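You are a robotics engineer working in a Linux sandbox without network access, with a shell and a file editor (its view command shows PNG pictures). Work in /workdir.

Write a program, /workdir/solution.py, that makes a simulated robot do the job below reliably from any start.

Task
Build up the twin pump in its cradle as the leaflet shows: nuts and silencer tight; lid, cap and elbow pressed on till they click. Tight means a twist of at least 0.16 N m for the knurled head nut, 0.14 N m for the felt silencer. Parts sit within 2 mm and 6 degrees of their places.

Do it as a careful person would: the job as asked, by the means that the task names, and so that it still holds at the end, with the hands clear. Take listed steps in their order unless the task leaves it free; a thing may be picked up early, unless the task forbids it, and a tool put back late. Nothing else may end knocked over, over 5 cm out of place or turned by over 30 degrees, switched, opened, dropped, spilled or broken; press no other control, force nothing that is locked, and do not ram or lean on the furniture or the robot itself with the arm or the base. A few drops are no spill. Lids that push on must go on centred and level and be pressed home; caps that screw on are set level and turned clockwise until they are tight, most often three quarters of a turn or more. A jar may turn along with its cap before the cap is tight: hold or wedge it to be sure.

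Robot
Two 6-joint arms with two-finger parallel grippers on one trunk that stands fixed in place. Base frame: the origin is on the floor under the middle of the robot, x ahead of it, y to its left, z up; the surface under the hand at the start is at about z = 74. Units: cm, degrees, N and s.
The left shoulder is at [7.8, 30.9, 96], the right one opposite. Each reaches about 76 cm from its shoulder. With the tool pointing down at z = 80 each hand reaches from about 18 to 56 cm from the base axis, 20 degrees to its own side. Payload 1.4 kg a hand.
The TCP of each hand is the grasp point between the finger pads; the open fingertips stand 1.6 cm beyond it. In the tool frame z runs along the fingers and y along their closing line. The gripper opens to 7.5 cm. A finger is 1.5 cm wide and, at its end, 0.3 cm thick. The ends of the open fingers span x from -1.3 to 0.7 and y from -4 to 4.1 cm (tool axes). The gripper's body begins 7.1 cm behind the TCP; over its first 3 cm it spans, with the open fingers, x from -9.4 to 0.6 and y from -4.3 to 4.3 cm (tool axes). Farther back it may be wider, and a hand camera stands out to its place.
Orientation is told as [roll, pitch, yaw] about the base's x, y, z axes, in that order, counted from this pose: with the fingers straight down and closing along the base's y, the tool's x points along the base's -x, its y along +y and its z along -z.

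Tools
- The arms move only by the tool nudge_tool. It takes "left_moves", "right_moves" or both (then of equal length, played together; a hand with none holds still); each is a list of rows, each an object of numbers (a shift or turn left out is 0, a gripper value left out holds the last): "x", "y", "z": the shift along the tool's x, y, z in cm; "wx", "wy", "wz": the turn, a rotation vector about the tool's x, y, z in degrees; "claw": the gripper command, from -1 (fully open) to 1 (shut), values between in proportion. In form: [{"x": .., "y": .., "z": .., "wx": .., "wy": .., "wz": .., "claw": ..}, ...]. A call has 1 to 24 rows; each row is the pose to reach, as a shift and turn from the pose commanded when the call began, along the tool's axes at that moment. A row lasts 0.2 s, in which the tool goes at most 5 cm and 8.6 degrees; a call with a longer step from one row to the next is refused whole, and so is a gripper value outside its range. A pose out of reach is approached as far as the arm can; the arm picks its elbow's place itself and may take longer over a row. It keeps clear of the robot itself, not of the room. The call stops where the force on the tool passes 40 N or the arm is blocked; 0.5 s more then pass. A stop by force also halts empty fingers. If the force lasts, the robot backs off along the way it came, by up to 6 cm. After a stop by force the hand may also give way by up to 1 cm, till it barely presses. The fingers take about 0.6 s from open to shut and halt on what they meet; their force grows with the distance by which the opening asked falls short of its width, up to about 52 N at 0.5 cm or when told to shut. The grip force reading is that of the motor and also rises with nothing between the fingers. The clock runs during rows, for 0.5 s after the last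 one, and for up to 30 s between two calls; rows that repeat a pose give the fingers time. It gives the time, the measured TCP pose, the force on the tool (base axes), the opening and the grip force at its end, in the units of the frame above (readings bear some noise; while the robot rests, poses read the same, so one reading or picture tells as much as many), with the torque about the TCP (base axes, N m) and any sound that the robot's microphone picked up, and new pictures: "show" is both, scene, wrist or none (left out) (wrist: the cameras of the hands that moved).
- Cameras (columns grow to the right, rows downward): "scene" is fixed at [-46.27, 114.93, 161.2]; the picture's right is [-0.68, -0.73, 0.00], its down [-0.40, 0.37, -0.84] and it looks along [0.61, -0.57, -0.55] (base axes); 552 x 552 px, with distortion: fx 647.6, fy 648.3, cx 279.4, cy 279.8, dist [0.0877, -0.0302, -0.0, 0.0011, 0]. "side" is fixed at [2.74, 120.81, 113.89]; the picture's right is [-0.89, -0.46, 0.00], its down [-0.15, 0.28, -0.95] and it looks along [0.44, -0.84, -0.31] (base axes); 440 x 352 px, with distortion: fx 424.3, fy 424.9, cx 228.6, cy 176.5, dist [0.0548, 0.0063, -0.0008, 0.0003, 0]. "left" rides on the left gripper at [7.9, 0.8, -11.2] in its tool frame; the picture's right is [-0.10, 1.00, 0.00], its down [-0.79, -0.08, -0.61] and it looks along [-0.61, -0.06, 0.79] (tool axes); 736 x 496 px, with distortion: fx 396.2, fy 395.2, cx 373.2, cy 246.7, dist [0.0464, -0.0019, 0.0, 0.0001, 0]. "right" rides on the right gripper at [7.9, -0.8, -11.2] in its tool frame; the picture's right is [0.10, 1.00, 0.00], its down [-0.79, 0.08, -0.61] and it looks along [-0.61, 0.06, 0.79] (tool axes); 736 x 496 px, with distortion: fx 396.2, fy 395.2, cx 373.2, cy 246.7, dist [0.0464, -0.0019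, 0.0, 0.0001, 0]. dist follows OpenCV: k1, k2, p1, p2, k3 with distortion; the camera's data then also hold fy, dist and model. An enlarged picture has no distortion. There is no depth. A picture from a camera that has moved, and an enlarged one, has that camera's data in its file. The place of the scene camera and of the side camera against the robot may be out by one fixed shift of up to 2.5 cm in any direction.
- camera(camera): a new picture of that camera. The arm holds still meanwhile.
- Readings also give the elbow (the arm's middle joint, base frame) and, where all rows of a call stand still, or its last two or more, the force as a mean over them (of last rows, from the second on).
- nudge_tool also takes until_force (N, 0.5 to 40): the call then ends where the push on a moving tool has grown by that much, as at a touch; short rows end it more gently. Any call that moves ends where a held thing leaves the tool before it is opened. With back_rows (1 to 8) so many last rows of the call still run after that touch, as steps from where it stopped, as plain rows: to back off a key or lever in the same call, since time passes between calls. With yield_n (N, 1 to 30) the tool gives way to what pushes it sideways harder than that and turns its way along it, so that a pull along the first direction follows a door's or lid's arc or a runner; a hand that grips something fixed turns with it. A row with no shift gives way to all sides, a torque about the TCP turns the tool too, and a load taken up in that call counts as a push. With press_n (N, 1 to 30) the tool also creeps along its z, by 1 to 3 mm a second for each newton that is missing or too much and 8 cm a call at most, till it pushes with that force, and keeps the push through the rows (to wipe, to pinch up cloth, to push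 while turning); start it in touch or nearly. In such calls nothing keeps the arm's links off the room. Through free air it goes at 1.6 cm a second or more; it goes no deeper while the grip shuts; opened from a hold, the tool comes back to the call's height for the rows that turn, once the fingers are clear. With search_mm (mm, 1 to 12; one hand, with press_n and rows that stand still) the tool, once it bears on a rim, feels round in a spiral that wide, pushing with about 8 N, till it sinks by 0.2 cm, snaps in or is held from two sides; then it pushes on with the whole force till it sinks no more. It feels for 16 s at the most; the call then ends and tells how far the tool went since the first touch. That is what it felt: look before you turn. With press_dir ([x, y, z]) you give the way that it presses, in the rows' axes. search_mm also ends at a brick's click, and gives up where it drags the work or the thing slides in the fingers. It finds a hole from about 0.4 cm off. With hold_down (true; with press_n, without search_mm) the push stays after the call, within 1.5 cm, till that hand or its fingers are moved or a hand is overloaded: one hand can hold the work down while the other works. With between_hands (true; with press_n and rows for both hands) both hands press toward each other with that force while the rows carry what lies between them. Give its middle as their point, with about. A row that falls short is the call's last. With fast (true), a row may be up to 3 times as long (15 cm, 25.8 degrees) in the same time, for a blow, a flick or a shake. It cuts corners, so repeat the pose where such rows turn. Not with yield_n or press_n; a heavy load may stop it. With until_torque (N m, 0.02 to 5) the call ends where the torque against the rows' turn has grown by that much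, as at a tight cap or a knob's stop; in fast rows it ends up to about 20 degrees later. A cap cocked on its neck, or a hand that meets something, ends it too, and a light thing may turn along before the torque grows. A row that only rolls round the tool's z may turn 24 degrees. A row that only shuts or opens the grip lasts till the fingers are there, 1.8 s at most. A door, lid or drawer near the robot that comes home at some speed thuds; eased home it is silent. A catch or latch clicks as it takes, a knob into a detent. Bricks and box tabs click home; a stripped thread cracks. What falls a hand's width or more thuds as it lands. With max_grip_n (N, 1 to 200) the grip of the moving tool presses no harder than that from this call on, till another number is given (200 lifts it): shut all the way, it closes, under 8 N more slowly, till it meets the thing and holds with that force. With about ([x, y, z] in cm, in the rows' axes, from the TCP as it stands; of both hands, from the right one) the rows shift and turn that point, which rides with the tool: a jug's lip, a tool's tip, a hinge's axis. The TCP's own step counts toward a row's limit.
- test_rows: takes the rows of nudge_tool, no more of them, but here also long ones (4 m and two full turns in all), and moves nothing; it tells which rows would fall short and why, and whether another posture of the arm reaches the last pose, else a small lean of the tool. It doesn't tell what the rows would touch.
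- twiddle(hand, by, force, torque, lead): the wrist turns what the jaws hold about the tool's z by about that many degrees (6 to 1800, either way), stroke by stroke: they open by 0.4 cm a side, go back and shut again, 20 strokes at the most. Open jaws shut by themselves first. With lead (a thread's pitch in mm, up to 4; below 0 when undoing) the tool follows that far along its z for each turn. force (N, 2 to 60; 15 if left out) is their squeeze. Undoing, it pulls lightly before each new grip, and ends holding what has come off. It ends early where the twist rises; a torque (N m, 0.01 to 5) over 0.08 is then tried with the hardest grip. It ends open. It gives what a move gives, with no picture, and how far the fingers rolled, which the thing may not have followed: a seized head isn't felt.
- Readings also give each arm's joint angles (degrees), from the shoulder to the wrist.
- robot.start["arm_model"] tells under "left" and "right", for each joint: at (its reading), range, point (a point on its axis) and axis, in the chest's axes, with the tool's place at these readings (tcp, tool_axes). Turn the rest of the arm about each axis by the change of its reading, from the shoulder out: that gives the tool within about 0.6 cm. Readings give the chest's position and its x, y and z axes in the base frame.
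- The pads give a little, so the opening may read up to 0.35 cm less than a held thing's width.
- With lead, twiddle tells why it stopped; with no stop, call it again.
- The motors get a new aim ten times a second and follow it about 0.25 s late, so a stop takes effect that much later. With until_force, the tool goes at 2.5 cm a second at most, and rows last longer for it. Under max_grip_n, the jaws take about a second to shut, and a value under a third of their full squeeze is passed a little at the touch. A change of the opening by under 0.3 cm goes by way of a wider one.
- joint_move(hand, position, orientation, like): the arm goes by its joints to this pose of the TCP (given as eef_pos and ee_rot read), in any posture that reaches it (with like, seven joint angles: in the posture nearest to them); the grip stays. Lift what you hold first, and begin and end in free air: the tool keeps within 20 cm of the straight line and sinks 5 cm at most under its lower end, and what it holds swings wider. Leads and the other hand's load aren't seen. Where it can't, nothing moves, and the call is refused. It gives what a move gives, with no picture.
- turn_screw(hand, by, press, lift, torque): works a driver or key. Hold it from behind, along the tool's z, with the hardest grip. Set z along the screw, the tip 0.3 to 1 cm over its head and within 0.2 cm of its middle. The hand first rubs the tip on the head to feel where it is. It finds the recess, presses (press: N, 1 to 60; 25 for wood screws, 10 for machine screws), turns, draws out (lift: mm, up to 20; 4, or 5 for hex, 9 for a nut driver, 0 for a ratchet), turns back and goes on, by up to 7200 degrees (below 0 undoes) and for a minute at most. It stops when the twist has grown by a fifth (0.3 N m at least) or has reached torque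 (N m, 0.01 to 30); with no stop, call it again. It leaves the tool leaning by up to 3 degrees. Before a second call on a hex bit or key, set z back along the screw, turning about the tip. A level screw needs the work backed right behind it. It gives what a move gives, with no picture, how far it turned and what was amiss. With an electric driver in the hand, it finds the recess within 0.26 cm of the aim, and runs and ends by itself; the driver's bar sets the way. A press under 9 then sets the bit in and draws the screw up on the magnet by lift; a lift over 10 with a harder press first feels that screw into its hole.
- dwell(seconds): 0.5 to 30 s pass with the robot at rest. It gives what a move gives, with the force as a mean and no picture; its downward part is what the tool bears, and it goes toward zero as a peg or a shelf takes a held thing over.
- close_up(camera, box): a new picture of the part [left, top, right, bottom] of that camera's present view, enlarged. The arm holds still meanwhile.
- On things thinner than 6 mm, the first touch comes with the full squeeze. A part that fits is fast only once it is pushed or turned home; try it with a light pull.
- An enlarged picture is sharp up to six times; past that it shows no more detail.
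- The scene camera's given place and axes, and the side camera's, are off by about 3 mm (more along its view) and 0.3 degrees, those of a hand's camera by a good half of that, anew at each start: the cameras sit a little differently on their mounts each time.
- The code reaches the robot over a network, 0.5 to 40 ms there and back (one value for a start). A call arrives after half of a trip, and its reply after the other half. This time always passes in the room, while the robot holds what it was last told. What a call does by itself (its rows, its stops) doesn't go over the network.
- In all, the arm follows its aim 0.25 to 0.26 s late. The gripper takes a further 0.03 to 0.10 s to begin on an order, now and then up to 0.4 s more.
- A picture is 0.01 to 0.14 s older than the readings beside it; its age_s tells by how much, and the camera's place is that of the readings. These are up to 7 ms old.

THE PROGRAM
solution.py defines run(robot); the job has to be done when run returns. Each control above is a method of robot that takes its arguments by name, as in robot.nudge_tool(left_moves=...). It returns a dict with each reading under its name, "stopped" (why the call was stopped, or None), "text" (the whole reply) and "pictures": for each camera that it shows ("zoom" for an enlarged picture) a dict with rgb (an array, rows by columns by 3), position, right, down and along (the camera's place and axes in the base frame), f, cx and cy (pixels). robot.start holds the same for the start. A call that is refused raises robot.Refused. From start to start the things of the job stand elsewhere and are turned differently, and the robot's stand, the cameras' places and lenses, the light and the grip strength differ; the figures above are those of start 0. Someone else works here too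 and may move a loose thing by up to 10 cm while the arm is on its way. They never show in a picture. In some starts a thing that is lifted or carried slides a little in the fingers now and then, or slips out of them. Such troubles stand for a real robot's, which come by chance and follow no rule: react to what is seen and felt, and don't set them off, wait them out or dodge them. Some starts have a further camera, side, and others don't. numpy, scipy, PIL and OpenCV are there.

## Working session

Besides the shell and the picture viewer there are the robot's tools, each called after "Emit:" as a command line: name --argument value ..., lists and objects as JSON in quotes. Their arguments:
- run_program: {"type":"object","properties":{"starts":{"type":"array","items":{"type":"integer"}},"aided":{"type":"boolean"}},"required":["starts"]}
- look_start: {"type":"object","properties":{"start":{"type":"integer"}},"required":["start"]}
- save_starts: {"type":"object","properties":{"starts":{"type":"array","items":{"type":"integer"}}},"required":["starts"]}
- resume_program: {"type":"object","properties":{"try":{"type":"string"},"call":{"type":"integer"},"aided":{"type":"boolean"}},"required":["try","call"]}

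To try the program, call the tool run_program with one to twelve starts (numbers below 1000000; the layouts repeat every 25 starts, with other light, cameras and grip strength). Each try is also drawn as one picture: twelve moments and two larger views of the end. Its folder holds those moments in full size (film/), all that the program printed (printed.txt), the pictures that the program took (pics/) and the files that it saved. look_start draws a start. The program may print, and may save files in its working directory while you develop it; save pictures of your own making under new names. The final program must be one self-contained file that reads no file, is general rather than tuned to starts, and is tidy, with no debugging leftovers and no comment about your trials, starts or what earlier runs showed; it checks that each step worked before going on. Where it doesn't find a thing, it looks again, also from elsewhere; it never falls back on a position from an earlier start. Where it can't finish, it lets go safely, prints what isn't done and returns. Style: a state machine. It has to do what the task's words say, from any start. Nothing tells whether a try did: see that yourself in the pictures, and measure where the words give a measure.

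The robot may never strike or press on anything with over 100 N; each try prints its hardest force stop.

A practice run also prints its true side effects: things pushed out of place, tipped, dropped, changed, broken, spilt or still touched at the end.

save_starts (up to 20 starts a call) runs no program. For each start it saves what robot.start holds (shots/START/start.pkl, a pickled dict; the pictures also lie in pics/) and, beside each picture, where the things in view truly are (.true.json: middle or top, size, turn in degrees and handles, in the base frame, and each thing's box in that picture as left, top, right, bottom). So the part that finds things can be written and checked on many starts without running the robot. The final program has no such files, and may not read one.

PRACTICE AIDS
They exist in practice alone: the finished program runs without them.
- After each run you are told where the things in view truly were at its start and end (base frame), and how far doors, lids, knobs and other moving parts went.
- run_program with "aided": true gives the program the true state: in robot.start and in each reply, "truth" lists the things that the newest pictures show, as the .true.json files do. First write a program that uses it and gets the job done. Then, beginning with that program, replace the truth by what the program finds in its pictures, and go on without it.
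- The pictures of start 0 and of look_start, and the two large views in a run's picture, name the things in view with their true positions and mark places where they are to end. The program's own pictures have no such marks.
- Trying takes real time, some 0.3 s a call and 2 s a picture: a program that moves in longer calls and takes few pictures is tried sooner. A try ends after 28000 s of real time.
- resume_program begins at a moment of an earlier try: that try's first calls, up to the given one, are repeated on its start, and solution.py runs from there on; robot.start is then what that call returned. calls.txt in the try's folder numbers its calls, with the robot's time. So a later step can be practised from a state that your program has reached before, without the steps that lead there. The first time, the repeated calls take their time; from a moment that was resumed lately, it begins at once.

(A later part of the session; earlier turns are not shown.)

```bash
cd /workdir && cat src/b_vision.py
```

```text
# ---------------------------------------------------------------- shapes and their fit to pictures

def outline(length, width, radius=0.0, centre=(0, 0), corners=6):
    """Counter-clockwise corner points of a rounded rectangle."""
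    points = []
    for quarter, (sx, sy) in enumerate(((1, 1), (-1, 1), (-1, -1), (1, -1))):
        for angle in np.linspace(0, np.pi / 2, corners if radius else 1) + quarter * np.pi / 2:
            points.append([sx * (length / 2 - radius) + radius * np.cos(angle),
                           sy * (width / 2 - radius) + radius * np.sin(angle)])
    return np.array(points) + centre


def circle(radius, centre=(0, 0), corners=48):
    angles = np.arange(corners) * 2 * np.pi / corners
    return radius * np.c_[np.cos(angles), np.sin(angles)] + centre


def at_height(points, z):
    return np.c_[points, np.full(len(points), float(z))]


class Solid:
    """A convex body."""

    def __init__(self, planes, corners):
        self.planes, self.corners = planes, corners
        self.low, self.high = corners.min(0), corners.max(0)
        self.centre = (self.low + self.high) / 2
        self.radius = np.linalg.norm(corners - self.centre, axis=1).max()


class Shape:
    """Edges that show in a picture, and convex solids that hide edges."""

    def __init__(self, spacing=0.25, contrast=1.0):
        self.spacing, self.contrast = spacing, contrast
        self.points, self.tangents = np.zeros((0, 3)), np.zeros((0, 3))
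        self.posts, self.solids = [], []

    def line(self, corners, closed=False):
        corners = np.array(corners, float)
        if closed:
            corners = np.r_[corners, corners[:1]]
        run = np.r_[0, np.cumsum(np.linalg.norm(np.diff(corners, axis=0), axis=1))]
        count = max(int(run[-1] / self.spacing + 0.37), 14 if closed else 2)
        marks = (np.arange(count) + 0.5) * run[-1] / count

        def along(s):
            return np.stack([np.interp(s, run, c) for c in corners.T], 1)
        self.points = np.r_[self.points, along(marks)]
        self.tangents = np.r_[self.tangents, unit(along(marks + 0.02) - along(marks - 0.02))]
        return self

    def loop(self, points, z):
        return self.line(at_height(points, z), closed=True)

    def ring(self, radius, z, centre=(0, 0)):
        return self.loop(circle(radius, centre), z)

    def post(self, radius, start, end):
        """A round bar, of which the two flanks show."""
        self.posts.append((radius, np.array(start, float), np.array(end, float)))
        return self

    def solid(self, corners):
        corners = np.array(corners, float)
        self.solids.append(Solid(np.unique(ConvexHull(corners).equations.round(4), axis=0), corners))
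        return self

    def prism(self, points, low, high):
        return self.solid(np.r_[at_height(points, low), at_height(points, high)])

    def block(self, points, low, high):
        return self.prism(points, low, high).loop(points, low).loop(points, high)

    def column(self, radius, low, high, centre=(0, 0)):
        self.post(radius, (*centre, low), (*centre, high))
        return self.prism(circle(radius, centre, 20), low, high)

    def add(self, other, where=np.eye(4), edges=True):
        rotation, shift = where[:3, :3], where[:3, 3]
        if edges:
            self.points = np.r_[self.points, carry(where, other.points)]
            self.tangents = np.r_[self.tangents, other.tangents @ rotation.T]
            self.posts += [(r, carry(where, a), carry(where, b)) for r, a, b in other.posts]
        for solid in other.solids:
            normals = solid.planes[:, :3] @ rotation.T
            self.solids.append(Solid(np.c_[normals, solid.planes[:, 3] - normals @ shift], carry(where, solid.corners)))
        return self

    def hides(self, eye, points, grow=-0.03):
        """Tells for each point whether a solid lies between it and the eye."""
        hidden = np.zeros(len(points), bool)
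        rays = points - eye
        directions = unit(rays)
        for solid in self.solids:
            planes, offset = solid.planes, solid.centre - eye
            near = np.flatnonzero(~hidden & (offset @ offset - (directions @ offset) ** 2 < (solid.radius + 0.3) ** 2))
            if not len(near):
                continue
            rate = rays[near] @ planes[:, :3].T
            rate[np.abs(rate) < 1e-9] = 1e-9
            cross = (grow - planes[:, :3] @ eye - planes[:, 3]) / rate
            enter = np.where(rate < 0, cross, 0).max(1)
            leave = np.where(rate > 0, cross, 1).min(1)
            hidden[near] = np.maximum(enter, 0) < np.minimum(leave, 1)
        return hidden

    def edges(self, eye):
        """Points and tangents of all edges as seen from the eye, hidden ones included."""
        points, tangents = [self.points], [self.tangents]
        for radius, start, end in self.posts:
            axis = unit(end - start)
            toward = eye - start - axis * ((eye - start) @ axis)
            ratio = min(radius / max(norm(toward), 1e-6), 1.0)
            toward = unit(toward)
            count = max(int(norm(end - start) / self.spacing + 0.37), 2)
            spine = start + np.outer((np.arange(count) + 0.5) / count, end - start)
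            for side in (-1, 1):
                points.append(spine + radius * (ratio * toward + side * np.sqrt(1 - ratio ** 2) * np.cross(axis, toward)))
                tangents.append(np.tile(axis, (count, 1)))
        return np.concatenate(points), np.concatenate(tangents)

    def gaps(self, centres, radii, enough):
        """How far each ball is from the solids, at least; gaps wider than `enough` are not told apart."""
        flat = centres.reshape(-1, 3)
        radii = np.broadcast_to(radii, centres.shape[:-1]).ravel()
        gaps = np.full(len(flat), float(enough))
        low, high = flat.T - radii - enough, flat.T + radii + enough
        lowest, highest = low.min(1), high.max(1)
        for solid in self.solids:
            if (lowest > solid.high).any() or (highest < solid.low).any():
                continue
            near = np.flatnonzero((low[2] < solid.high[2]) & (low[1] < solid.high[1]) & (high[1] > solid.low[1]))
            near = near[(low[0, near] < solid.high[0]) & (high[0, near] > solid.low[0])]
            outside = (flat[near] @ solid.planes[:, :3].T + solid.planes[:, 3]).max(1)
            beyond = np.maximum(np.maximum(solid.low - flat[near], flat[near] - solid.high), 0)
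            outside = np.where(outside > 0, np.maximum(outside, np.linalg.norm(beyond, axis=1)), outside)
            gaps[near] = np.minimum(gaps[near], outside - radii[near])
        return gaps.reshape(centres.shape[:-1])


class View:
    """One picture with its lens."""

    BINS = 8

    def __init__(self, picture):
        self.rgb = np.ascontiguousarray(picture["rgb"], np.uint8)
        self.size = np.array(self.rgb.shape[1::-1])
        self.focal = np.array([picture["f"], picture.get("fy", picture["f"])], float)
        self.centre = np.array([picture["cx"], picture["cy"]], float)
        self.dist = np.array(picture.get("dist", np.zeros(5)), float)
        self.stated = pose(picture["position"], Rotation.from_matrix(
            np.c_[picture["right"], picture["down"], picture["along"]]).as_matrix())
        self._slopes = self._distances = self._colours = None

    def project(self, points):
        depth = np.maximum(points[..., 2], 0.5)
        x, y = points[..., 0] / depth, points[..., 1] / depth
        if self.dist.any():
            k1, k2, p1, p2, _ = self.dist
            r2 = np.minimum(x * x + y * y, 3.0)
            gain = 1 + r2 * (k1 + k2 * r2) + 2 * (p2 * x + p1 * y)
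            x, y = x * gain + p2 * r2, y * gain + p1 * r2
        return np.stack([x * self.focal[0] + self.centre[0], y * self.focal[1] + self.centre[1]], -1)

    def rays(self, pixels):
        flat = (np.asarray(pixels, float).reshape(-1, 1, 2) - self.centre) / self.focal
        flat = cv2.undistortPoints(flat, np.eye(3), self.dist)[:, 0]
        return np.c_[flat, np.ones(len(flat))]

    def holds(self, pixels, border=3):
        x, y = pixels[..., 0], pixels[..., 1]
        return (x > border) & (y > border) & (x < self.size[0] - 1 - border) & (y < self.size[1] - 1 - border)

    def colours(self):
        """For each colour name, how well each pixel fits it, from 0 to 1."""
        if self._colours is None:
            red, green, blue = cv2.split(cv2.GaussianBlur(self.rgb.astype(np.float32), (0, 0), 0.9))
            light = (red + green + blue) / 3 + 6
            greenness = np.minimum((green - red) / 0.42, (green - blue) / 0.2) / light
            mat = greenness > 0.55
            level = light / (np.median(light[mat]) if mat.mean() > 0.03 else 75.0)
            warmth, redness = (np.minimum(red, green) - blue) / light, (red - green) / light

            def over(value, low, high):
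                return np.clip((value - low) / (high - low), 0, 1)
            maps = {"mat": over(greenness, 0.35, 0.65) * over(level, 0.25, 0.45),
                    "red": over(redness, 0.35, 0.7) * over(warmth, 0.4, 0.25),
                    "copper": over(redness, 0.2, 0.4) * over(warmth, 0.15, 0.3),
                    "yellow": over(warmth, 0.15, 0.4) * over(redness, 0.6, 0.4) * over(redness, -0.15, -0.03),
                    "blue": over((blue - np.maximum(red, green)) / light, 0.12, 0.35)}
            maps["plain"] = 1 - np.max(list(maps.values()), 0)
            maps["dark"] = np.maximum(maps["plain"] * over(level, 1.3, 0.9), over(level, 0.7, 0.5))
            maps["light"] = maps["plain"] * over(level, 0.9, 1.3)
            maps["paper"] = over(level, 1.1, 1.5) * over((red - blue) / light, -0.12, -0.04)
            self._colours = maps
        return self._colours

    def colour(self, name, pixels):
        """How well these pixels fit a colour, or miss it if its name begins with "not"."""
        cells = np.rint(pixels.clip(0, self.size - 1)).astype(int)
        values = self.colours()[name.split()[-1]][cells[..., 1], cells[..., 0]]
        return 1 - values if name.startswith("not") else values

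    def slopes(self):
        """Colour gradients along the columns and the rows, scaled so that 1 is a faint edge."""
        if self._slopes is None:
            light = cv2.GaussianBlur(np.sqrt(self.rgb.astype(np.float32) + 12), (0, 0), 0.9)
            mixed = cv2.transform(light, np.array([[.58, .58, .58], [1.2, -1.2, 0], [.6, .6, -1.2]], np.float32))
            gx, gy = (cv2.Sobel(mixed, cv2.CV_32F, *order, scale=0.125) for order in ((1, 0), (0, 1)))
            grain = np.median(np.linalg.norm(gx[::4, ::4], axis=2))
            scale = 1 / max(0.045, 2.5 * grain)
            self._slopes = gx * scale, gy * scale
        return self._slopes

    def distances(self):
        """For each edge direction, the distance to the nearest edge of that direction, at half size."""
        if self._distances is None:
            gx, gy = self.slopes()
            xx, yy, xy = (gx * gx).sum(2), (gy * gy).sum(2), (gx * gy).sum(2)
            angle = 0.5 * np.arctan2(2 * xy, xx - yy)
            strength = np.sqrt(np.hypot(2 * xy, xx - yy)) * 100
            found = cv2.Canny(*((strength * f(angle)).clip(-3e4, 3e4).astype(np.int16) for f in (np.cos, np.sin)),
                              110, 200, L2gradient=True)
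            rows, columns = np.nonzero(found)
            bins = angle[rows, columns] * self.BINS / np.pi
            maps = []
            for k in range(self.BINS):
                free = np.ones((self.size[::-1] + 1) // 2, np.uint8)
                alike = np.abs(wrap(bins - k, self.BINS)) < 0.9
                free[rows[alike] // 2, columns[alike] // 2] = 0
                maps.append(np.minimum(cv2.distanceTransform(free, cv2.DIST_L2, 3) * 2, 255).astype(np.uint8))
            self._distances = np.array(maps)
        return self._distances

    def peaks(self, pixels, normals, reach, contrast=1.0, count=4):
        """The nearest strong edges along each normal: their offsets and their weights."""
        offsets = np.arange(-reach, reach + 1, dtype=np.float32)
        grid = (pixels[:, None] + offsets[None, :, None] * normals[:, None]).astype(np.float32)
        tangent = (normals[:, None, ::-1] * [1.5, -1.5]).astype(np.float32)
        gx, gy = (sum(cv2.remap(g, grid + k * tangent, None, cv2.INTER_LINEAR) for k in (-1, 0, 1)) / 3
                  for g in self.slopes())
        nx, ny = normals[:, 0, None, None], normals[:, 1, None, None]
        power = np.sqrt(((gx * nx + gy * ny) ** 2).sum(2))
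        aside = np.sqrt(((gy * nx - gx * ny) ** 2).sum(2))
        left, middle, right = power[:, :-2], power[:, 1:-1], power[:, 2:]
        clean = np.maximum(middle - 1.6 * aside[:, 1:-1], 0)
        weight = ((middle > left) & (middle >= right)) * clean ** 2 / (clean ** 2 + 1.5 * contrast ** 2)
        weight *= 0.6 + 0.4 * middle / (middle.max(1, keepdims=True) + 1e-6)
        place = offsets[1:-1] + 0.5 * (right - left) / np.maximum(2 * middle - left - right, 1e-6)
        best = np.argsort(-weight * np.exp(-(offsets[1:-1] / reach) ** 2), axis=1)[:, :count]
        return np.take_along_axis(place.clip(-reach, reach), best, 1), np.take_along_axis(weight, best, 1)


class Fit:
    """The pose of a shape in a camera's frame, from the edges in one picture.

    `guess` is the expected pose and `doubt` its covariance, as a step in the shape's frame.
    `cover` holds solids, in the camera's frame, that may hide the shape.
    """

    def __init__(self, view, shape, guess, doubt, cover=None):
        self.view, self.shape, self.cover = view, shape, cover
        self.guess, self.doubt = guess, doubt
        self.pose, self.info = guess, np.zeros((6, 6))
        self.score, self.count, self.rank = 0.0, 0, -9.0
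        self.measured = np.zeros(6)

    def visible(self, where):
        eye = inverse(where)[:3, 3]
        points, tangents = self.shape.edges(eye)
        seen = carry(where, points)
        keep = np.flatnonzero((seen[:, 2] > 2) & self.view.holds(self.view.project(seen)))
        keep = keep[~self.shape.hides(eye, points[keep])]
        if self.cover is not None:
            keep = keep[~self.cover.hides(np.zeros(3), seen[keep], 0.06)]
        return points[keep], tangents[keep]

    def linearise(self, where, points, tangents):
        """Pixels of the edge points, their normals, and how the pixels move with a step."""
        seen = carry(where, points)
        pixels = self.view.project(seen)
        by_shift = np.stack([(self.view.project(seen + 0.01 * axis) - pixels) / 0.01 for axis in where[:3, :3].T], 2)
        by_turn = np.radians(np.cross(points[:, None], by_shift))
        normals = unit(np.einsum("nij,nj->ni", by_shift, tangents))[:, ::-1] * [1, -1]
        return pixels, normals, np.concatenate([by_shift, by_turn], 2)

    def search(self, keep=3, tries=1500):
        """Scatters poses over the doubt and returns those that lie best on the picture's edges."""
        points, tangents = self.visible(self.guess)
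        if len(points) < 12:
            return []
        random = np.random.default_rng(0)
        some = random.permutation(len(points))[:160]
        points, tangents = points[some], tangents[some]
        _, normals, moves = self.linearise(self.guess, points, tangents)
        root = np.linalg.cholesky(self.doubt)
        _, gains, axes = np.linalg.svd((moves @ root).reshape(-1, 6) / np.sqrt(len(points)), full_matrices=False)
        maps = self.view.distances()
        bins = np.rint(np.arctan2(normals[:, 1], normals[:, 0]) * View.BINS / np.pi).astype(int) % View.BINS
        draws = np.r_[np.zeros((1, 6)), random.normal(size=(tries, 6)) * 1.2]
        blur = max(gains[0] * 0.5, 4.0)
        while True:
            steps = draws @ axes @ root.T
            moved = points @ Rotation.from_rotvec(steps[:, 3:], degrees=True).as_matrix().transpose(0, 2, 1)
            pixels = self.view.project(carry(self.guess, moved + steps[:, None, :3]))
            cell = (pixels.clip(0, self.view.size - 1) / 2).astype(int)
            miss = np.where(self.view.holds(pixels), maps[bins, cell[..., 1], cell[..., 0]] / blur, 0.8)
            cost = np.minimum(miss, 1).mean(1) + 0.003 * (draws ** 2).sum(1)
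            order = np.argsort(cost)
            if blur <= 4.0:
                break
            blur = max(blur * 0.55, 4.0)
            parents = draws[order[:40]]
            jitter = random.normal(size=(tries // 2, 6)) * np.minimum(0.6 * blur / gains, 0.5)
            draws = np.r_[parents, parents[np.arange(tries // 2) % 40] + jitter]
        chosen = []
        for k in order[:200]:
            if len(chosen) < keep and all(norm((draws[k] - draws[j]) * gains) > 5 for j in chosen):
                chosen.append(k)
        return [self.guess @ step(steps[k]) for k in chosen]

    def refine(self, where, blurs=(4.0, 2.2, 1.2)):
        """Pulls the edges onto the picture from this pose, and keeps the result if it is the best so far."""
        stiffness = np.linalg.inv(self.doubt)
        points, tangents = self.visible(where)
        for blur in blurs:
            if blur == blurs[-1]:
                points, tangents = self.visible(where)
            if len(points) < 12:
                return self
            pixels, normals, moves = self.linearise(where, points, tangents)
            rows = np.einsum("ni,nij->nj", normals, moves)
            places, weights = self.view.peaks(pixels, normals, int(3 * blur + 3), self.shape.contrast)
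            offset, change = step_of(inverse(self.guess) @ where), np.zeros(6)
            for _ in range(6):
                miss = places - (rows @ change)[:, None]
                match = weights * np.exp(-0.5 * (miss / blur) ** 2)
                share = match / (match.sum(1, keepdims=True) + 0.15)
                scale = min(1.0, 60 / len(points)) / blur ** 2
                info = scale * rows.T @ (rows * share.sum(1)[:, None])
                pull = scale * rows.T @ (share * places).sum(1)
                change = np.linalg.solve(info + stiffness, pull - stiffness @ offset)
            where = where @ step(change)
        score = float(np.minimum(match.max(1) / 0.6, 1).mean())
        total = offset + change
        rank = score * len(points) / (len(points) + 15) - 0.003 * total @ stiffness @ total
        if rank > self.rank:
            self.pose, self.info, self.score, self.count, self.rank = where, info, score, len(points), rank
            self.measured = pull + info @ offset
        return self

    def run(self, keep=3, tries=1500):
        self.refine(self.guess)
        for start in self.search(keep, tries) if keep else ():
            self.refine(start)
        return self.temper() if self.count else self

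    def temper(self):
        """Allows for small errors of the shape's own measures, which tell most on its distance."""
        eye = inverse(self.pose)[:3, 3]
        points = self.visible(self.pose)[0]
        if len(points):
            size = max(np.sqrt(points.var(0).sum()), 0.5)
            ray = np.r_[eye - points.mean(0), 0, 0, 0] * 0.01 / size
            damping = np.linalg.inv(np.eye(6) + self.info @ (np.outer(ray, ray) + spread(0.005, 0.3 / size)))
            self.info, self.measured = damping @ self.info, damping @ self.measured
            self.pose = self.guess @ step(self.left @ self.measured)
        return self

    @property
    def left(self):
        """The covariance of the fitted pose."""
        return np.linalg.inv(self.info + np.linalg.inv(self.doubt))

    @property
    def offset(self):
        return step_of(inverse(self.guess) @ self.pose)




class Paint:
    """The colours of a thing: groups of points in its frame, each with the colour that should show there.

    A group may hold several sets of points; each of its points then needs the colour in one set only.
    """

    def __init__(self, *groups):
        self.groups = [(name, np.array(sets, float), enough) for name, enough, *sets in groups]

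    def match(self, view, poses, hidden=None):
        """For poses in the camera's frame: how well the worst group fits, and the share of points in view."""
        worst, shown = np.ones(len(poses)), np.ones(len(poses))
        for name, sets, enough in self.groups:
            alive = np.flatnonzero(worst > 0.3)
            points = sets @ poses[alive, None, :3, :3].transpose(0, 1, 3, 2) + poses[alive, None, None, :3, 3]
            pixels = view.project(points)
            seen = view.holds(pixels) & (points[..., 2] > 3)
            if hidden is not None:
                cells = pixels.clip(0, view.size - 1).astype(int)
                seen &= ~hidden[cells[..., 1], cells[..., 0]]
            values, seen = view.colour(name, pixels).max(1), seen.all(1)
            mean = (values * seen).sum(1) / np.maximum(seen.sum(1), 1)
            worst[alive] = np.minimum(worst[alive], np.minimum(mean / enough, 1) * (0.85 + 0.15 * mean))
            shown[alive] = np.minimum(shown[alive], seen.mean(1))
        return worst, shown
```

```bash
cd /workdir && cat src/c_parts.py src/c_parts_kinds.py
```

```text
# ---------------------------------------------------------------- the hand, the pump and its parts

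def camera_mount(side):
    """The hand camera's pose in the tool frame, as built."""
    mirror = 1 if side == "left" else -1
    axes = [[-0.0985 * mirror, 0.9951, 0], [-0.7874, -0.078 * mirror, -0.6116], [-0.6085, -0.0608 * mirror, 0.7912]]
    return pose([7.9, 0.8 * mirror, -11.25], Rotation.from_matrix(np.transpose(axes)).as_matrix())


def hand_balls(side, width):
    """Centres and radii of balls that fill the hand, in the tool frame. The fingers' ends come first."""
    balls = []
    for z, back, thick in ((1.3, -0.8, 0.32), (0.7, -1.3, 0.42), (0.0, -1.8, 0.53), (-0.8, -2.4, 0.65),
                           (-1.7, -3.1, 0.9), (-2.7, -3.9, 1.3), (-3.9, -4.9, 1.8), (-5.4, -7.8, 2.4)):
        radius = thick / 2
        for x in np.linspace(0.65 - radius, back + radius, int((0.65 - back - thick) / max(radius, 0.45)) + 2):
            balls += [(x, sign * (width / 2 + radius), z, radius + 0.02 * (1.3 - z)) for sign in (-1, 1)]
    reach = max(4.4, width / 2 + 2.6) - 1.1
    balls += [(x, y, -7.9, 1.6) for x in np.linspace(-8.3, 0.1, 5) for y in np.linspace(-reach, reach, 5)]
    balls += [(-4.4, 0, z, 3.5) for z in (-11, -14, -17, -20)] + [(-8.2, 0, -10.5, 2.2)]
    camera = camera_mount(side) @ [0, 0, -1.2, 1]
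    balls += [(*np.interp(k, [0, 7], [0, 1]) * (camera[:3] - [-1, 0, -13]) + [-1, 0, -13], 1.0) for k in range(7)]
    balls.append((*camera[:3], 1.75))
    balls = np.array(balls)
    return balls[:, :3], balls[:, 3]


def hand_cover(width):
    """The solids of the hand that stand in its camera's view, in the tool frame."""
    shape = Shape()
    finger = np.array([(0.6, 0, 1.55), (-0.8, 0, 1.4), (0.6, 0.33, 1.55), (-0.8, 0.33, 1.4), (0.72, 0, -6),
                       (0.72, 2.4, -5.4), (-4.8, 0, -3.8), (-7.8, 0, -5.6), (-7.8, 2.4, -5.6)]) + [0, width / 2, 0]
    shape.solid(finger[:7].tolist() + [(-4.8, width / 2 + 2.0, -5.6)]).solid(finger[4:])
    shape.solid((finger[:7] * [1, -1, 1]).tolist() + [(-4.8, -width / 2 - 2.0, -5.6)]).solid(finger[4:] * [1, -1, 1])
    return shape.prism(outline(10.6, 11 + 0.4 * width, 0, (-4.1, 0)), -10, -6.4)


def finger_shape(side, width):
    """The edges of the fingers and their carriages, in the tool frame."""
    mirror, half = 1 if side == "left" else -1, width / 2
    shape = Shape()
    for sign in (-1, 1):
        back = (-4.743, 0.096, -3.788) if sign < 0 and half > 3 else (-3.553, 0.064, -2.256)
        for corners in ([(0.587, 0.296, 1.379), (0.649, 0.722, -1.274)], [(0.649, 0.722, -1.274), (0.719, 2.325, -5.353)],
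                        [(0.437, -0.012, 1.479), (-0.777, -0.012, 1.32)], [(-0.777, -0.012, 1.32), back],
                        [(0.587, 0.03, 1.479), (0.587, 0.15, 1.479)], [(0.587, 0.15, 1.479), (0.587, 0.27, 1.479)]):
            shape.line((np.array(corners) + [0, half, 0]) * [1, sign * mirror, 1])
    shape.line([(1.145, mirror * (-half - 0.4), -6.574), (1.145, mirror * (-half - 2.0), -6.574)])
    return shape.line([(1.119, mirror * max(half - 3.1, 0.5 - half), -6.756), (1.119, mirror * (half - 0.6), -6.756)])


def leaflet_shape():
    corners = [(0, -21, 1.0), (0, 21, 1.0), (14.9, 21, 27.0), (14.9, -21, 27.0)]
    shape = Shape(0.8)
    for k in range(4):
        shape.line([corners[k - 1], corners[k]])
    return shape.solid(corners + [(x, y, 0) for x in (0, 22) for y in (-21, 21)])



PLAN = outline(8.8, 5.6, 1.02)
BANKS, STUDS = (6.0, -6.0), (3.4, -3.4)


def pump_shape():
    """The bare pump in its cradle. The origin is at the height BED; the capacitor's cup lies toward +x."""
    shape = Shape(0.3).prism(outline(12.4, 22), -0.3, 0.77).loop(outline(12.4, 22), 0.77)
    shape.solid([(x, y, z) for x, z in circle(4.3, (0, 5.6), 16) for y in (-9.6, 9.6)])
    for y in BANKS:
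        shape.prism(PLAN + [0, y], 10.1, 10.7).loop(PLAN + [0, y], 10.7).ring(1.87, 10.7, (0, y))
        shape.prism(circle(2.18, (0, y), 20), 12.3, 13.0)
        shape.ring(2.184, 12.99, (0, y)).ring(1.93, 13.25, (0, y)).ring(0.387, 13.615, (0, y))
        for x in STUDS:
            shape.column(0.294, 11.0, 17.9, (x, y)).prism(circle(0.16, (x, y), 8), 17.9, 18.3).ring(0.164, 18.32, (x, y))
            shape.ring(0.462, 0.98, (np.sign(x) * 5.2, np.sign(y) * 10.0))
            shape.loop(outline(2.6, 2.58, 0, (np.sign(x) * 4.13, y)), 1.7)
    shape.post(1.822, (6, 0, 7.4), (6, 0, 10.06)).prism(circle(1.82, (6, 0), 20), 7.2, 9.85)
    shape.ring(1.822, 10.06, (6, 0)).ring(1.57, 9.85, (6, 0))
    shape.prism(outline(3.4, 4.0, 0, (-4.5, 0)), 7.0, 9.5).prism(outline(2.87, 3.43, 0, (-4.5, 0)), 9.0, 10.09)
    shape.loop(outline(2.87, 3.43, 0, (-4.5, 0)), 10.09).loop(outline(1.034, 2.416, 0, (-4.5, 0)), 10.37)
    for y in (-0.8, 0, 0.8):
        shape.ring(0.223, 10.51, (-4.5, y))
    return shape


def capacitor_shape():
    shape = Shape(0.2).column(1.5, 0, 6.35).ring(1.5, 0.05).ring(1.41, 6.35).ring(1.2, 6.39)
    return shape.ring(1.51, 2.92).ring(1.51, 4.3)


def lid_shape():
    top = outline(3.4, 4.0, 0.15)
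    return Shape(0.2, 7.0).prism(top, 0, 1.08).loop(top, 1.08).loop(outline(3.4, 4.0, 0.4), 0)


def cap_shape():
    return Shape(0.15).column(1.775, 0, 1.88).ring(1.775, 0).ring(1.76, 1.88)


def sleeve_shape():
    return Shape(0.25).column(2.5, 0, 3.2).ring(2.5, 0).ring(2.47, 3.2).ring(2.35, 3.2)


def plate_shape():
    shape = Shape(0.25).block(PLAN, 0, 0.98)
    for sign in (-1, 1):
        shape.ring(0.33, 0.98, (3.4 * sign, 0)).ring(0.33, 0.98, (0, 1.1 * sign))
        shape.post(0.19, (sign, 0, 1.1), (sign, 0, 1.45))
    return shape


def reed_shape():
    shape = Shape(0.15).block(outline(3.41, 1.2, 0.31), 0, 0.77).loop(outline(0.8, 2.81, 0.39), 0.19)
    return shape.prism(outline(0.9, 2.9, 0.4, corners=3), 0, 0.15).ring(0.25, 0.77, (1, 0)).ring(0.25, 0.77, (-1, 0))


def gasket_shape():
    shape = Shape(0.25).loop(PLAN, 0).loop(PLAN, 0.29).loop(outline(4.76, 3.57, 0.4), 0.29)
    for sign in (-1, 1):
        shape.prism(PLAN[PLAN[:, 0] * sign > 0].tolist() + [(2.38 * sign, 2.8), (2.38 * sign, -2.8)], 0, 0.29)
        shape.prism(outline(6, 1.0, 0, (0, 2.3 * sign)), 0, 0.29).ring(0.36, 0.29, (3.4 * sign, 0))
    return shape


def head_shape():
    """A cylinder head; its brass port lies toward -y."""
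    shape = Shape(0.25).block(PLAN, 0, 2.19).ring(0.333, 2.19, (3.4, 0)).ring(0.333, 2.19, (-3.4, 0))
    return shape.ring(0.78, 2.2, (0, -1.6)).ring(0.76, 2.2, (0, 1.2))


def nut_shape():
    shape = Shape(0.12).column(1.04, 0.42, 1.4).ring(1.04, 0.42).ring(1.02, 1.4).ring(0.322, 1.4)
    return shape.prism(circle(0.75, corners=10), 0, 0.42)


def elbow_shape():
    """The push-in elbow; its collar points toward -y."""
    def hoop(radius, y, corners=48):
        return np.insert(circle(radius, (0, 2.02), corners), 1, y, axis=1)
    shape = Shape(0.12).block(outline(1.556, 1.556, 0.21), 0.73, 2.73).column(0.49, 0, 0.73)
    for x, y in outline(1.45, 1.45):
        shape.line([(x, y, 0.85), (x, y, 2.6)])
    shape.post(0.67, (0, -0.78, 2.02), (0, -1.86, 2.02)).post(0.74, (0, -1.86, 2.02), (0, -2.12, 2.02))
    shape.line(hoop(0.74, -1.86), True).line(hoop(0.74, -2.12), True).line(hoop(0.39, -2.12), True)
    return shape.solid(np.r_[hoop(0.74, -1.86, 16), hoop(0.74, -2.12, 16)]).solid(
        np.r_[hoop(0.67, -0.6, 16), hoop(0.67, -1.86, 16)])


def silencer_shape():
    shape = Shape(0.15).column(1.6, 2.48, 5.2).column(0.81, 0.7, 2.38).column(0.49, 0, 0.7)
    shape.ring(1.5, 2.38).ring(1.625, 4.99).ring(1.1, 5.6).ring(0.285, 5.6).ring(0.49, 0)
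    return shape.solid(np.r_[at_height(circle(1.6, corners=20), 5.2), at_height(circle(1.3, corners=20), 5.6)])


def pipe_shape():
    """The link pipe, which runs along y. The origin is midway between the ends of its legs."""
    shape = Shape(0.2).post(0.465, (0, -3.4, 3.55), (0, 3.4, 3.55))
    shape.solid([(x, y, z) for x, z in circle(0.465, (0, 3.55), 12) for y in (-4.4, 4.4)])
    for sign in (-1, 1):
        shape.column(0.465, 0, 2.55, (0, 4.4 * sign)).ring(0.465, 0, (0, 4.4 * sign))
        bend = [(0, sign * y, z) for y, z in circle(1.0, (3.4, 2.55), 12)[:4]]
        for start, end in zip(bend, bend[1:]):
            shape.post(0.465, start, end)
    return shape


def holder_shape():
    """The bar that holds the pipe, and the pipe's bores in it, on the table."""
    shape = Shape(0.3).block(outline(3.2, 20, 0.2, corners=3), 0, 1.16)
    for y in (-8.4, -4.4, 4.4, 8.4):
        shape.ring(0.555, 1.16, (0, y))
    return shape


def dots(z, *points):
    """Points at one height, each with its mirror images about both axes."""
    return at_height(np.unique([(sx * x, sy * y) for x, y in points for sx in (-1, 1) for sy in (-1, 1)], axis=0), z)


def hoop(radius, z, centre=(0, 0), count=12):
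    return at_height(circle(radius, centre, count), z)


def surroundings(points, height, colour="mat"):
    """The paint group that asks for this colour all round a thing."""
    return colour, 0.85, at_height(points[:, :2], 0), at_height(points[:, :2], height)


class Kind:
    """One kind of part.

    period: the turn after which it looks the same, 0 if it is round.
    grips: for each closing line, its yaw against the part's y, the part's width along it, its middle,
        and how far above the part's foot the fingertips stay.
    lead: how far above its seat it first meets the pump.
    fastening: what makes it fast, if anything: "click" or "screw".
    rests: the heights over the table at which it may lie.
    rim: the height of the edge behind which a finger can rake it in; None if it would fall over.
    holes: the middles of holes in its top that take a fingertip's corner.
    """

    def __init__(self, name, shape, paint, period, grips, lead, fastening=None, rests=(0.0,), rim=None, holes=()):
        self.name, self.shape, self.paint, self.period = name, shape, paint, period
        self.grips, self.lead, self.fastening, self.rests = grips, lead, fastening, rests
        self.rim, self.holes = rim, holes
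        corners = np.concatenate([solid.corners for solid in shape.solids])
        self.hull = corners[ConvexHull(corners).vertices]
        self.height = corners[:, 2].max()
        self.radius = np.linalg.norm(corners[:, :2], axis=1).max()
        low, high = corners.min(0), corners.max(0)
        lattice = np.array(list(itertools.product(*(np.linspace(a, b, int((b - a) / 1.6) + 2) for a, b in zip(low, high)))))
        radial = np.linalg.norm(lattice[:, :2], axis=1, keepdims=True)
        self.bulk = np.c_[lattice[:, :2] * np.minimum(self.radius / np.maximum(radial, 1e-6), 1), lattice[:, 2]]

    def alike(self, where):
        """All poses in which the part lies as it does in this one."""
        return np.array([where @ pose(yaw=yaw) for yaw in np.arange(0, 360, self.period or 15)])

    def extent(self, direction):
        """How far the part's outline lies from its middle in a level direction of its own frame."""
        planes = ConvexHull(self.hull[:, :2]).equations
        rates = planes[:, :2] @ direction[:2]
        return (-planes[rates > 1e-6, 2] / rates[rates > 1e-6]).min()

    def grasps(self, tilts):
        """The ways to hold the part with the tool leaning by these angles."""
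        found = []
        for (yaw, width, middle, floor), tilt in itertools.product(self.grips, tilts):
            for way in (0, 180) if self.period == 360 else (0,):
                rotation = leaning(yaw + way, tilt)
                nip = rotation @ [0.55 * np.clip(tilt / 25, -1, 1), 0, 1.5]
                tool = pose([-nip[0], middle - nip[1], floor - tip_corners(rotation)[:, 2].min()], rotation)
                found.append(Grasp(inverse(tool), width, tilt, self.height - floor))
        return found


def tip_corners(rotations, width=0.0):
    """From the TCP to the outer corners of the fingers' ends, in base axes."""
    corners = np.array([(x, y * (width / 2 + 0.3), z) for x, z in ((0.6, 1.5), (-0.8, 1.35)) for y in (-1, 1)])
    return corners @ np.swapaxes(rotations, -1, -2)


class Grasp:
    """A way to hold a part: `hold` is the part's pose in the tool frame, `depth` how far the fingers reach down it."""

    def __init__(self, hold, width, tilt, depth):
        self.hold, self.width, self.tilt, self.depth = hold, width, tilt, depth
        self.wide, self.loose = min(width + 1.5, 7.5) if depth else width, width + 0.6

    def tool(self, where):
        """The tool's pose at the part."""
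        return where @ inverse(self.hold)


class Part:
    def __init__(self, kind, where, rest=0.0, rank=1.0):
        self.kind, self.pose, self.rest, self.rank = kind, where, rest, rank

    @property
    def place(self):
        return self.pose[:3, 3]

    @property
    def level(self):
        """Its pose, set flat on what it rests on."""
        return pose([*self.place[:2], TABLE + self.rest], yaw=yaw_of(self.pose))

    @property
    def fixture(self):
        """The holder or the stand that it rests on, if any."""
        return {PIPE: HOLDER, GASKET: STAND}.get(self.kind) if self.rest else None

    def body(self):
        """Its solids together with those of its fixture."""
        return Shape().add(self.kind.shape).add(self.fixture or Shape(), pose(-self.rest * UP))


AROUND_PLAN = dots(0, (5.1, 0), (5.1, 1.6), (3.6, 3.5), (1.8, 3.5), (0, 3.5))
HEAD_FACE = dots(2.2, (2.4, 0), (3.7, 1.9), (2.0, 2.2), (2.5, 1.0))
PORTS = [(0, -1.6, 2.19), (0, 1.2, 2.19)]
BRASS_PORT = ("yellow", 0.45, hoop(0.62, 2.15, (0, -1.6), 8), hoop(0.35, 2.1, (0, -1.6), 8), hoop(0.8, 2.2, (0, -1.6), 8))

CAPACITOR = Kind("capacitor", capacitor_shape(),
                 Paint(("dark", 0.75, hoop(0.7, 6.4)), ("not dark", 0.6, hoop(1.3, 6.35), hoop(1.5, 5.5)),
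                       surroundings(circle(2.1, corners=12), 6.3)),
                 0, [(0, 3.0, 0, 3.6)], 2.3)
LID = Kind("lid", lid_shape(),
           Paint(("yellow", 0.9, dots(1.08, (0, 0), (1.2, 1.5), (1.3, 0), (0, 1.6))),
                 surroundings(dots(0, (2.2, 0), (2.2, 1.4), (1.1, 2.5), (0, 2.5)), 1.08, "not yellow")),
           180, [(0, 4.0, 0, 0.15), (90, 3.4, 0, 0.15)], 0.5, "click", rim=1.08)
CAP = Kind("cap", cap_shape(),
           Paint(("plain", 0.85, np.r_[hoop(0.6, 1.9), hoop(1.35, 1.9)]), ("dark", 0.5, hoop(1.35, 1.9)),
                 surroundings(circle(2.4, corners=12), 1.9)),
           0, [(0, 3.55, 0, 0.4)], 1.6, "click", rim=1.88)
SLEEVE = Kind("sleeve", sleeve_shape(),
              Paint(("dark", 0.7, hoop(2.4, 3.2, count=16), hoop(2.35, 2.0, count=16)),
                    surroundings(circle(3.1, corners=16), 3.2)),
              0, [(0, 5.0, 0, 1.0)], 2.6, rim=3.2, holes=[(0, 0, 3.2)])
PLATE = Kind("valve plate", plate_shape(),
             Paint(("light", 0.85, dots(0.98, (2.3, 0), (3.7, 1.9), (2.0, 2.2), (0.7, 2.1))),
                   ("not yellow", 0.95, dots(0.98, (0.6, 1.6), (0, 2.2), (0, 1.0))), surroundings(AROUND_PLAN, 0.98)),
             180, [(0, 5.6, 0, 0.15)], 4.39, rim=0.98)
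REED = Kind("reed valve", reed_shape(),
            Paint(("blue", 0.75, dots(0.77, (0, 0), (0.45, 0.2), (1.45, 0.2))),
                  surroundings(dots(0, (2.3, 0), (1.4, 1.2)), 0.77, "not blue")),
            180, [(90, 3.41, 0, 0.08), (0, 1.2, 0, 0.24)], 0.72, rim=0.77)
GASKET = Kind("gasket", gasket_shape(),
              Paint(("red", 0.85, dots(0.29, (0, 2.3), (1.8, 2.3), (3.4, 1.7), (3.4, 0.9))),
                    ("not red", 0.9, dots(0.29, (1.5, 1.0), (0, 0))), surroundings(AROUND_PLAN, 0.29, "not red")),
              180, [(0, 5.6, 0, -0.1)], 3.42, rests=(1.7, 0.0), rim=0.29)
BLACK_HEAD = Kind("black head", head_shape(),
                  Paint(("dark", 0.85, HEAD_FACE), BRASS_PORT, surroundings(AROUND_PLAN, 2.19)),
                  360, [(0, 5.6, 0, 0.6)], 3.12, rim=2.19, holes=PORTS)
SILVER_HEAD = Kind("silver head", head_shape(),
                   Paint(("light", 0.8, HEAD_FACE), BRASS_PORT, surroundings(AROUND_PLAN, 2.19)),
                   360, [(0, 5.6, 0, 0.6)], 3.12, rim=2.19, holes=PORTS)
NUT = Kind("nut", nut_shape(),
           Paint(("plain", 0.8, hoop(0.68, 1.4, count=8)), surroundings(circle(1.6, corners=10), 1.4)),
           0, [(0, 2.06, 0, 0.35)], 0.93, "screw", rim=1.4)
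ELBOW = Kind("elbow", elbow_shape(),
             Paint(("yellow", 0.7, dots(2.73, (0.4, 0.4), (0, 0))),
                   ("blue", 0.45, *([(x, y, z) for x, z in circle(0.7, (0, 2.02), 8)[1:4]] for y in (-1.8, -2.0, -2.2))),
                   surroundings(dots(0, (1.4, 0), (1.3, 1.3)), 2.73, "not yellow")),
             360, [(90, 1.556, 0, 1.1), (0, 2.9, -0.67, 1.1)], 0.73, "click")
SILENCER = Kind("silencer", silencer_shape(),
                Paint(("paper", 0.8, hoop(0.7, 5.6, count=8)), ("dark", 0.7, hoop(1.45, 5.4)),
                      surroundings(circle(2.2, corners=12), 5.4, "not dark")),
                0, [(0, 3.22, 0, 3.2)], 0.7, "screw")
PIPE = Kind("pipe", pipe_shape(),
            Paint(("copper", 0.75, dots(3.6, (0, 0), (0, 1.2), (0, 2.4), (0, 3.6))),
                  ("not copper", 0.9, dots(3.6, (0, 5.6), (1.1, 0), (1.1, 1.8)))),
            180, [(90, 0.93, 0, 2.3)], 0.86, rests=(0.3,))
KINDS = (GASKET, PIPE, BLACK_HEAD, SILVER_HEAD, PLATE, LID, SILENCER, CAPACITOR, SLEEVE, ELBOW, REED, CAP, NUT)

CRADLE_PAINT = Paint(("copper", 0.4, dots(0.77, (5.8, 0), (5.8, 3), (5.8, 8.5), (4, 10.5), (1.5, 10.5))),
                     ("not mat", 0.9, dots(10.7, (0, 6), (3, 4.5), (3, 7.5), (0, 0))),
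                     ("not copper", 0.95, dots(0, (7.5, 0), (7.5, 5), (7.5, 10), (0, 12.3), (4, 12.3))))
LEAFLET_RIM = np.array([(0, y, 1.0) for y in range(-20, 21, 4)] + [(14.9, y, 27.0) for y in range(-20, 21, 4)]
                       + [(14.9 * k / 8, y, 1 + 26 * k / 8) for k in range(1, 8) for y in (-21, 21)])
LEAFLET, HOLDER = leaflet_shape(), holder_shape()
STAND = Shape().prism(outline(12.4, 9.4), 0, 0.7).prism(outline(6.5, 3.4), 0, 1.65)
```

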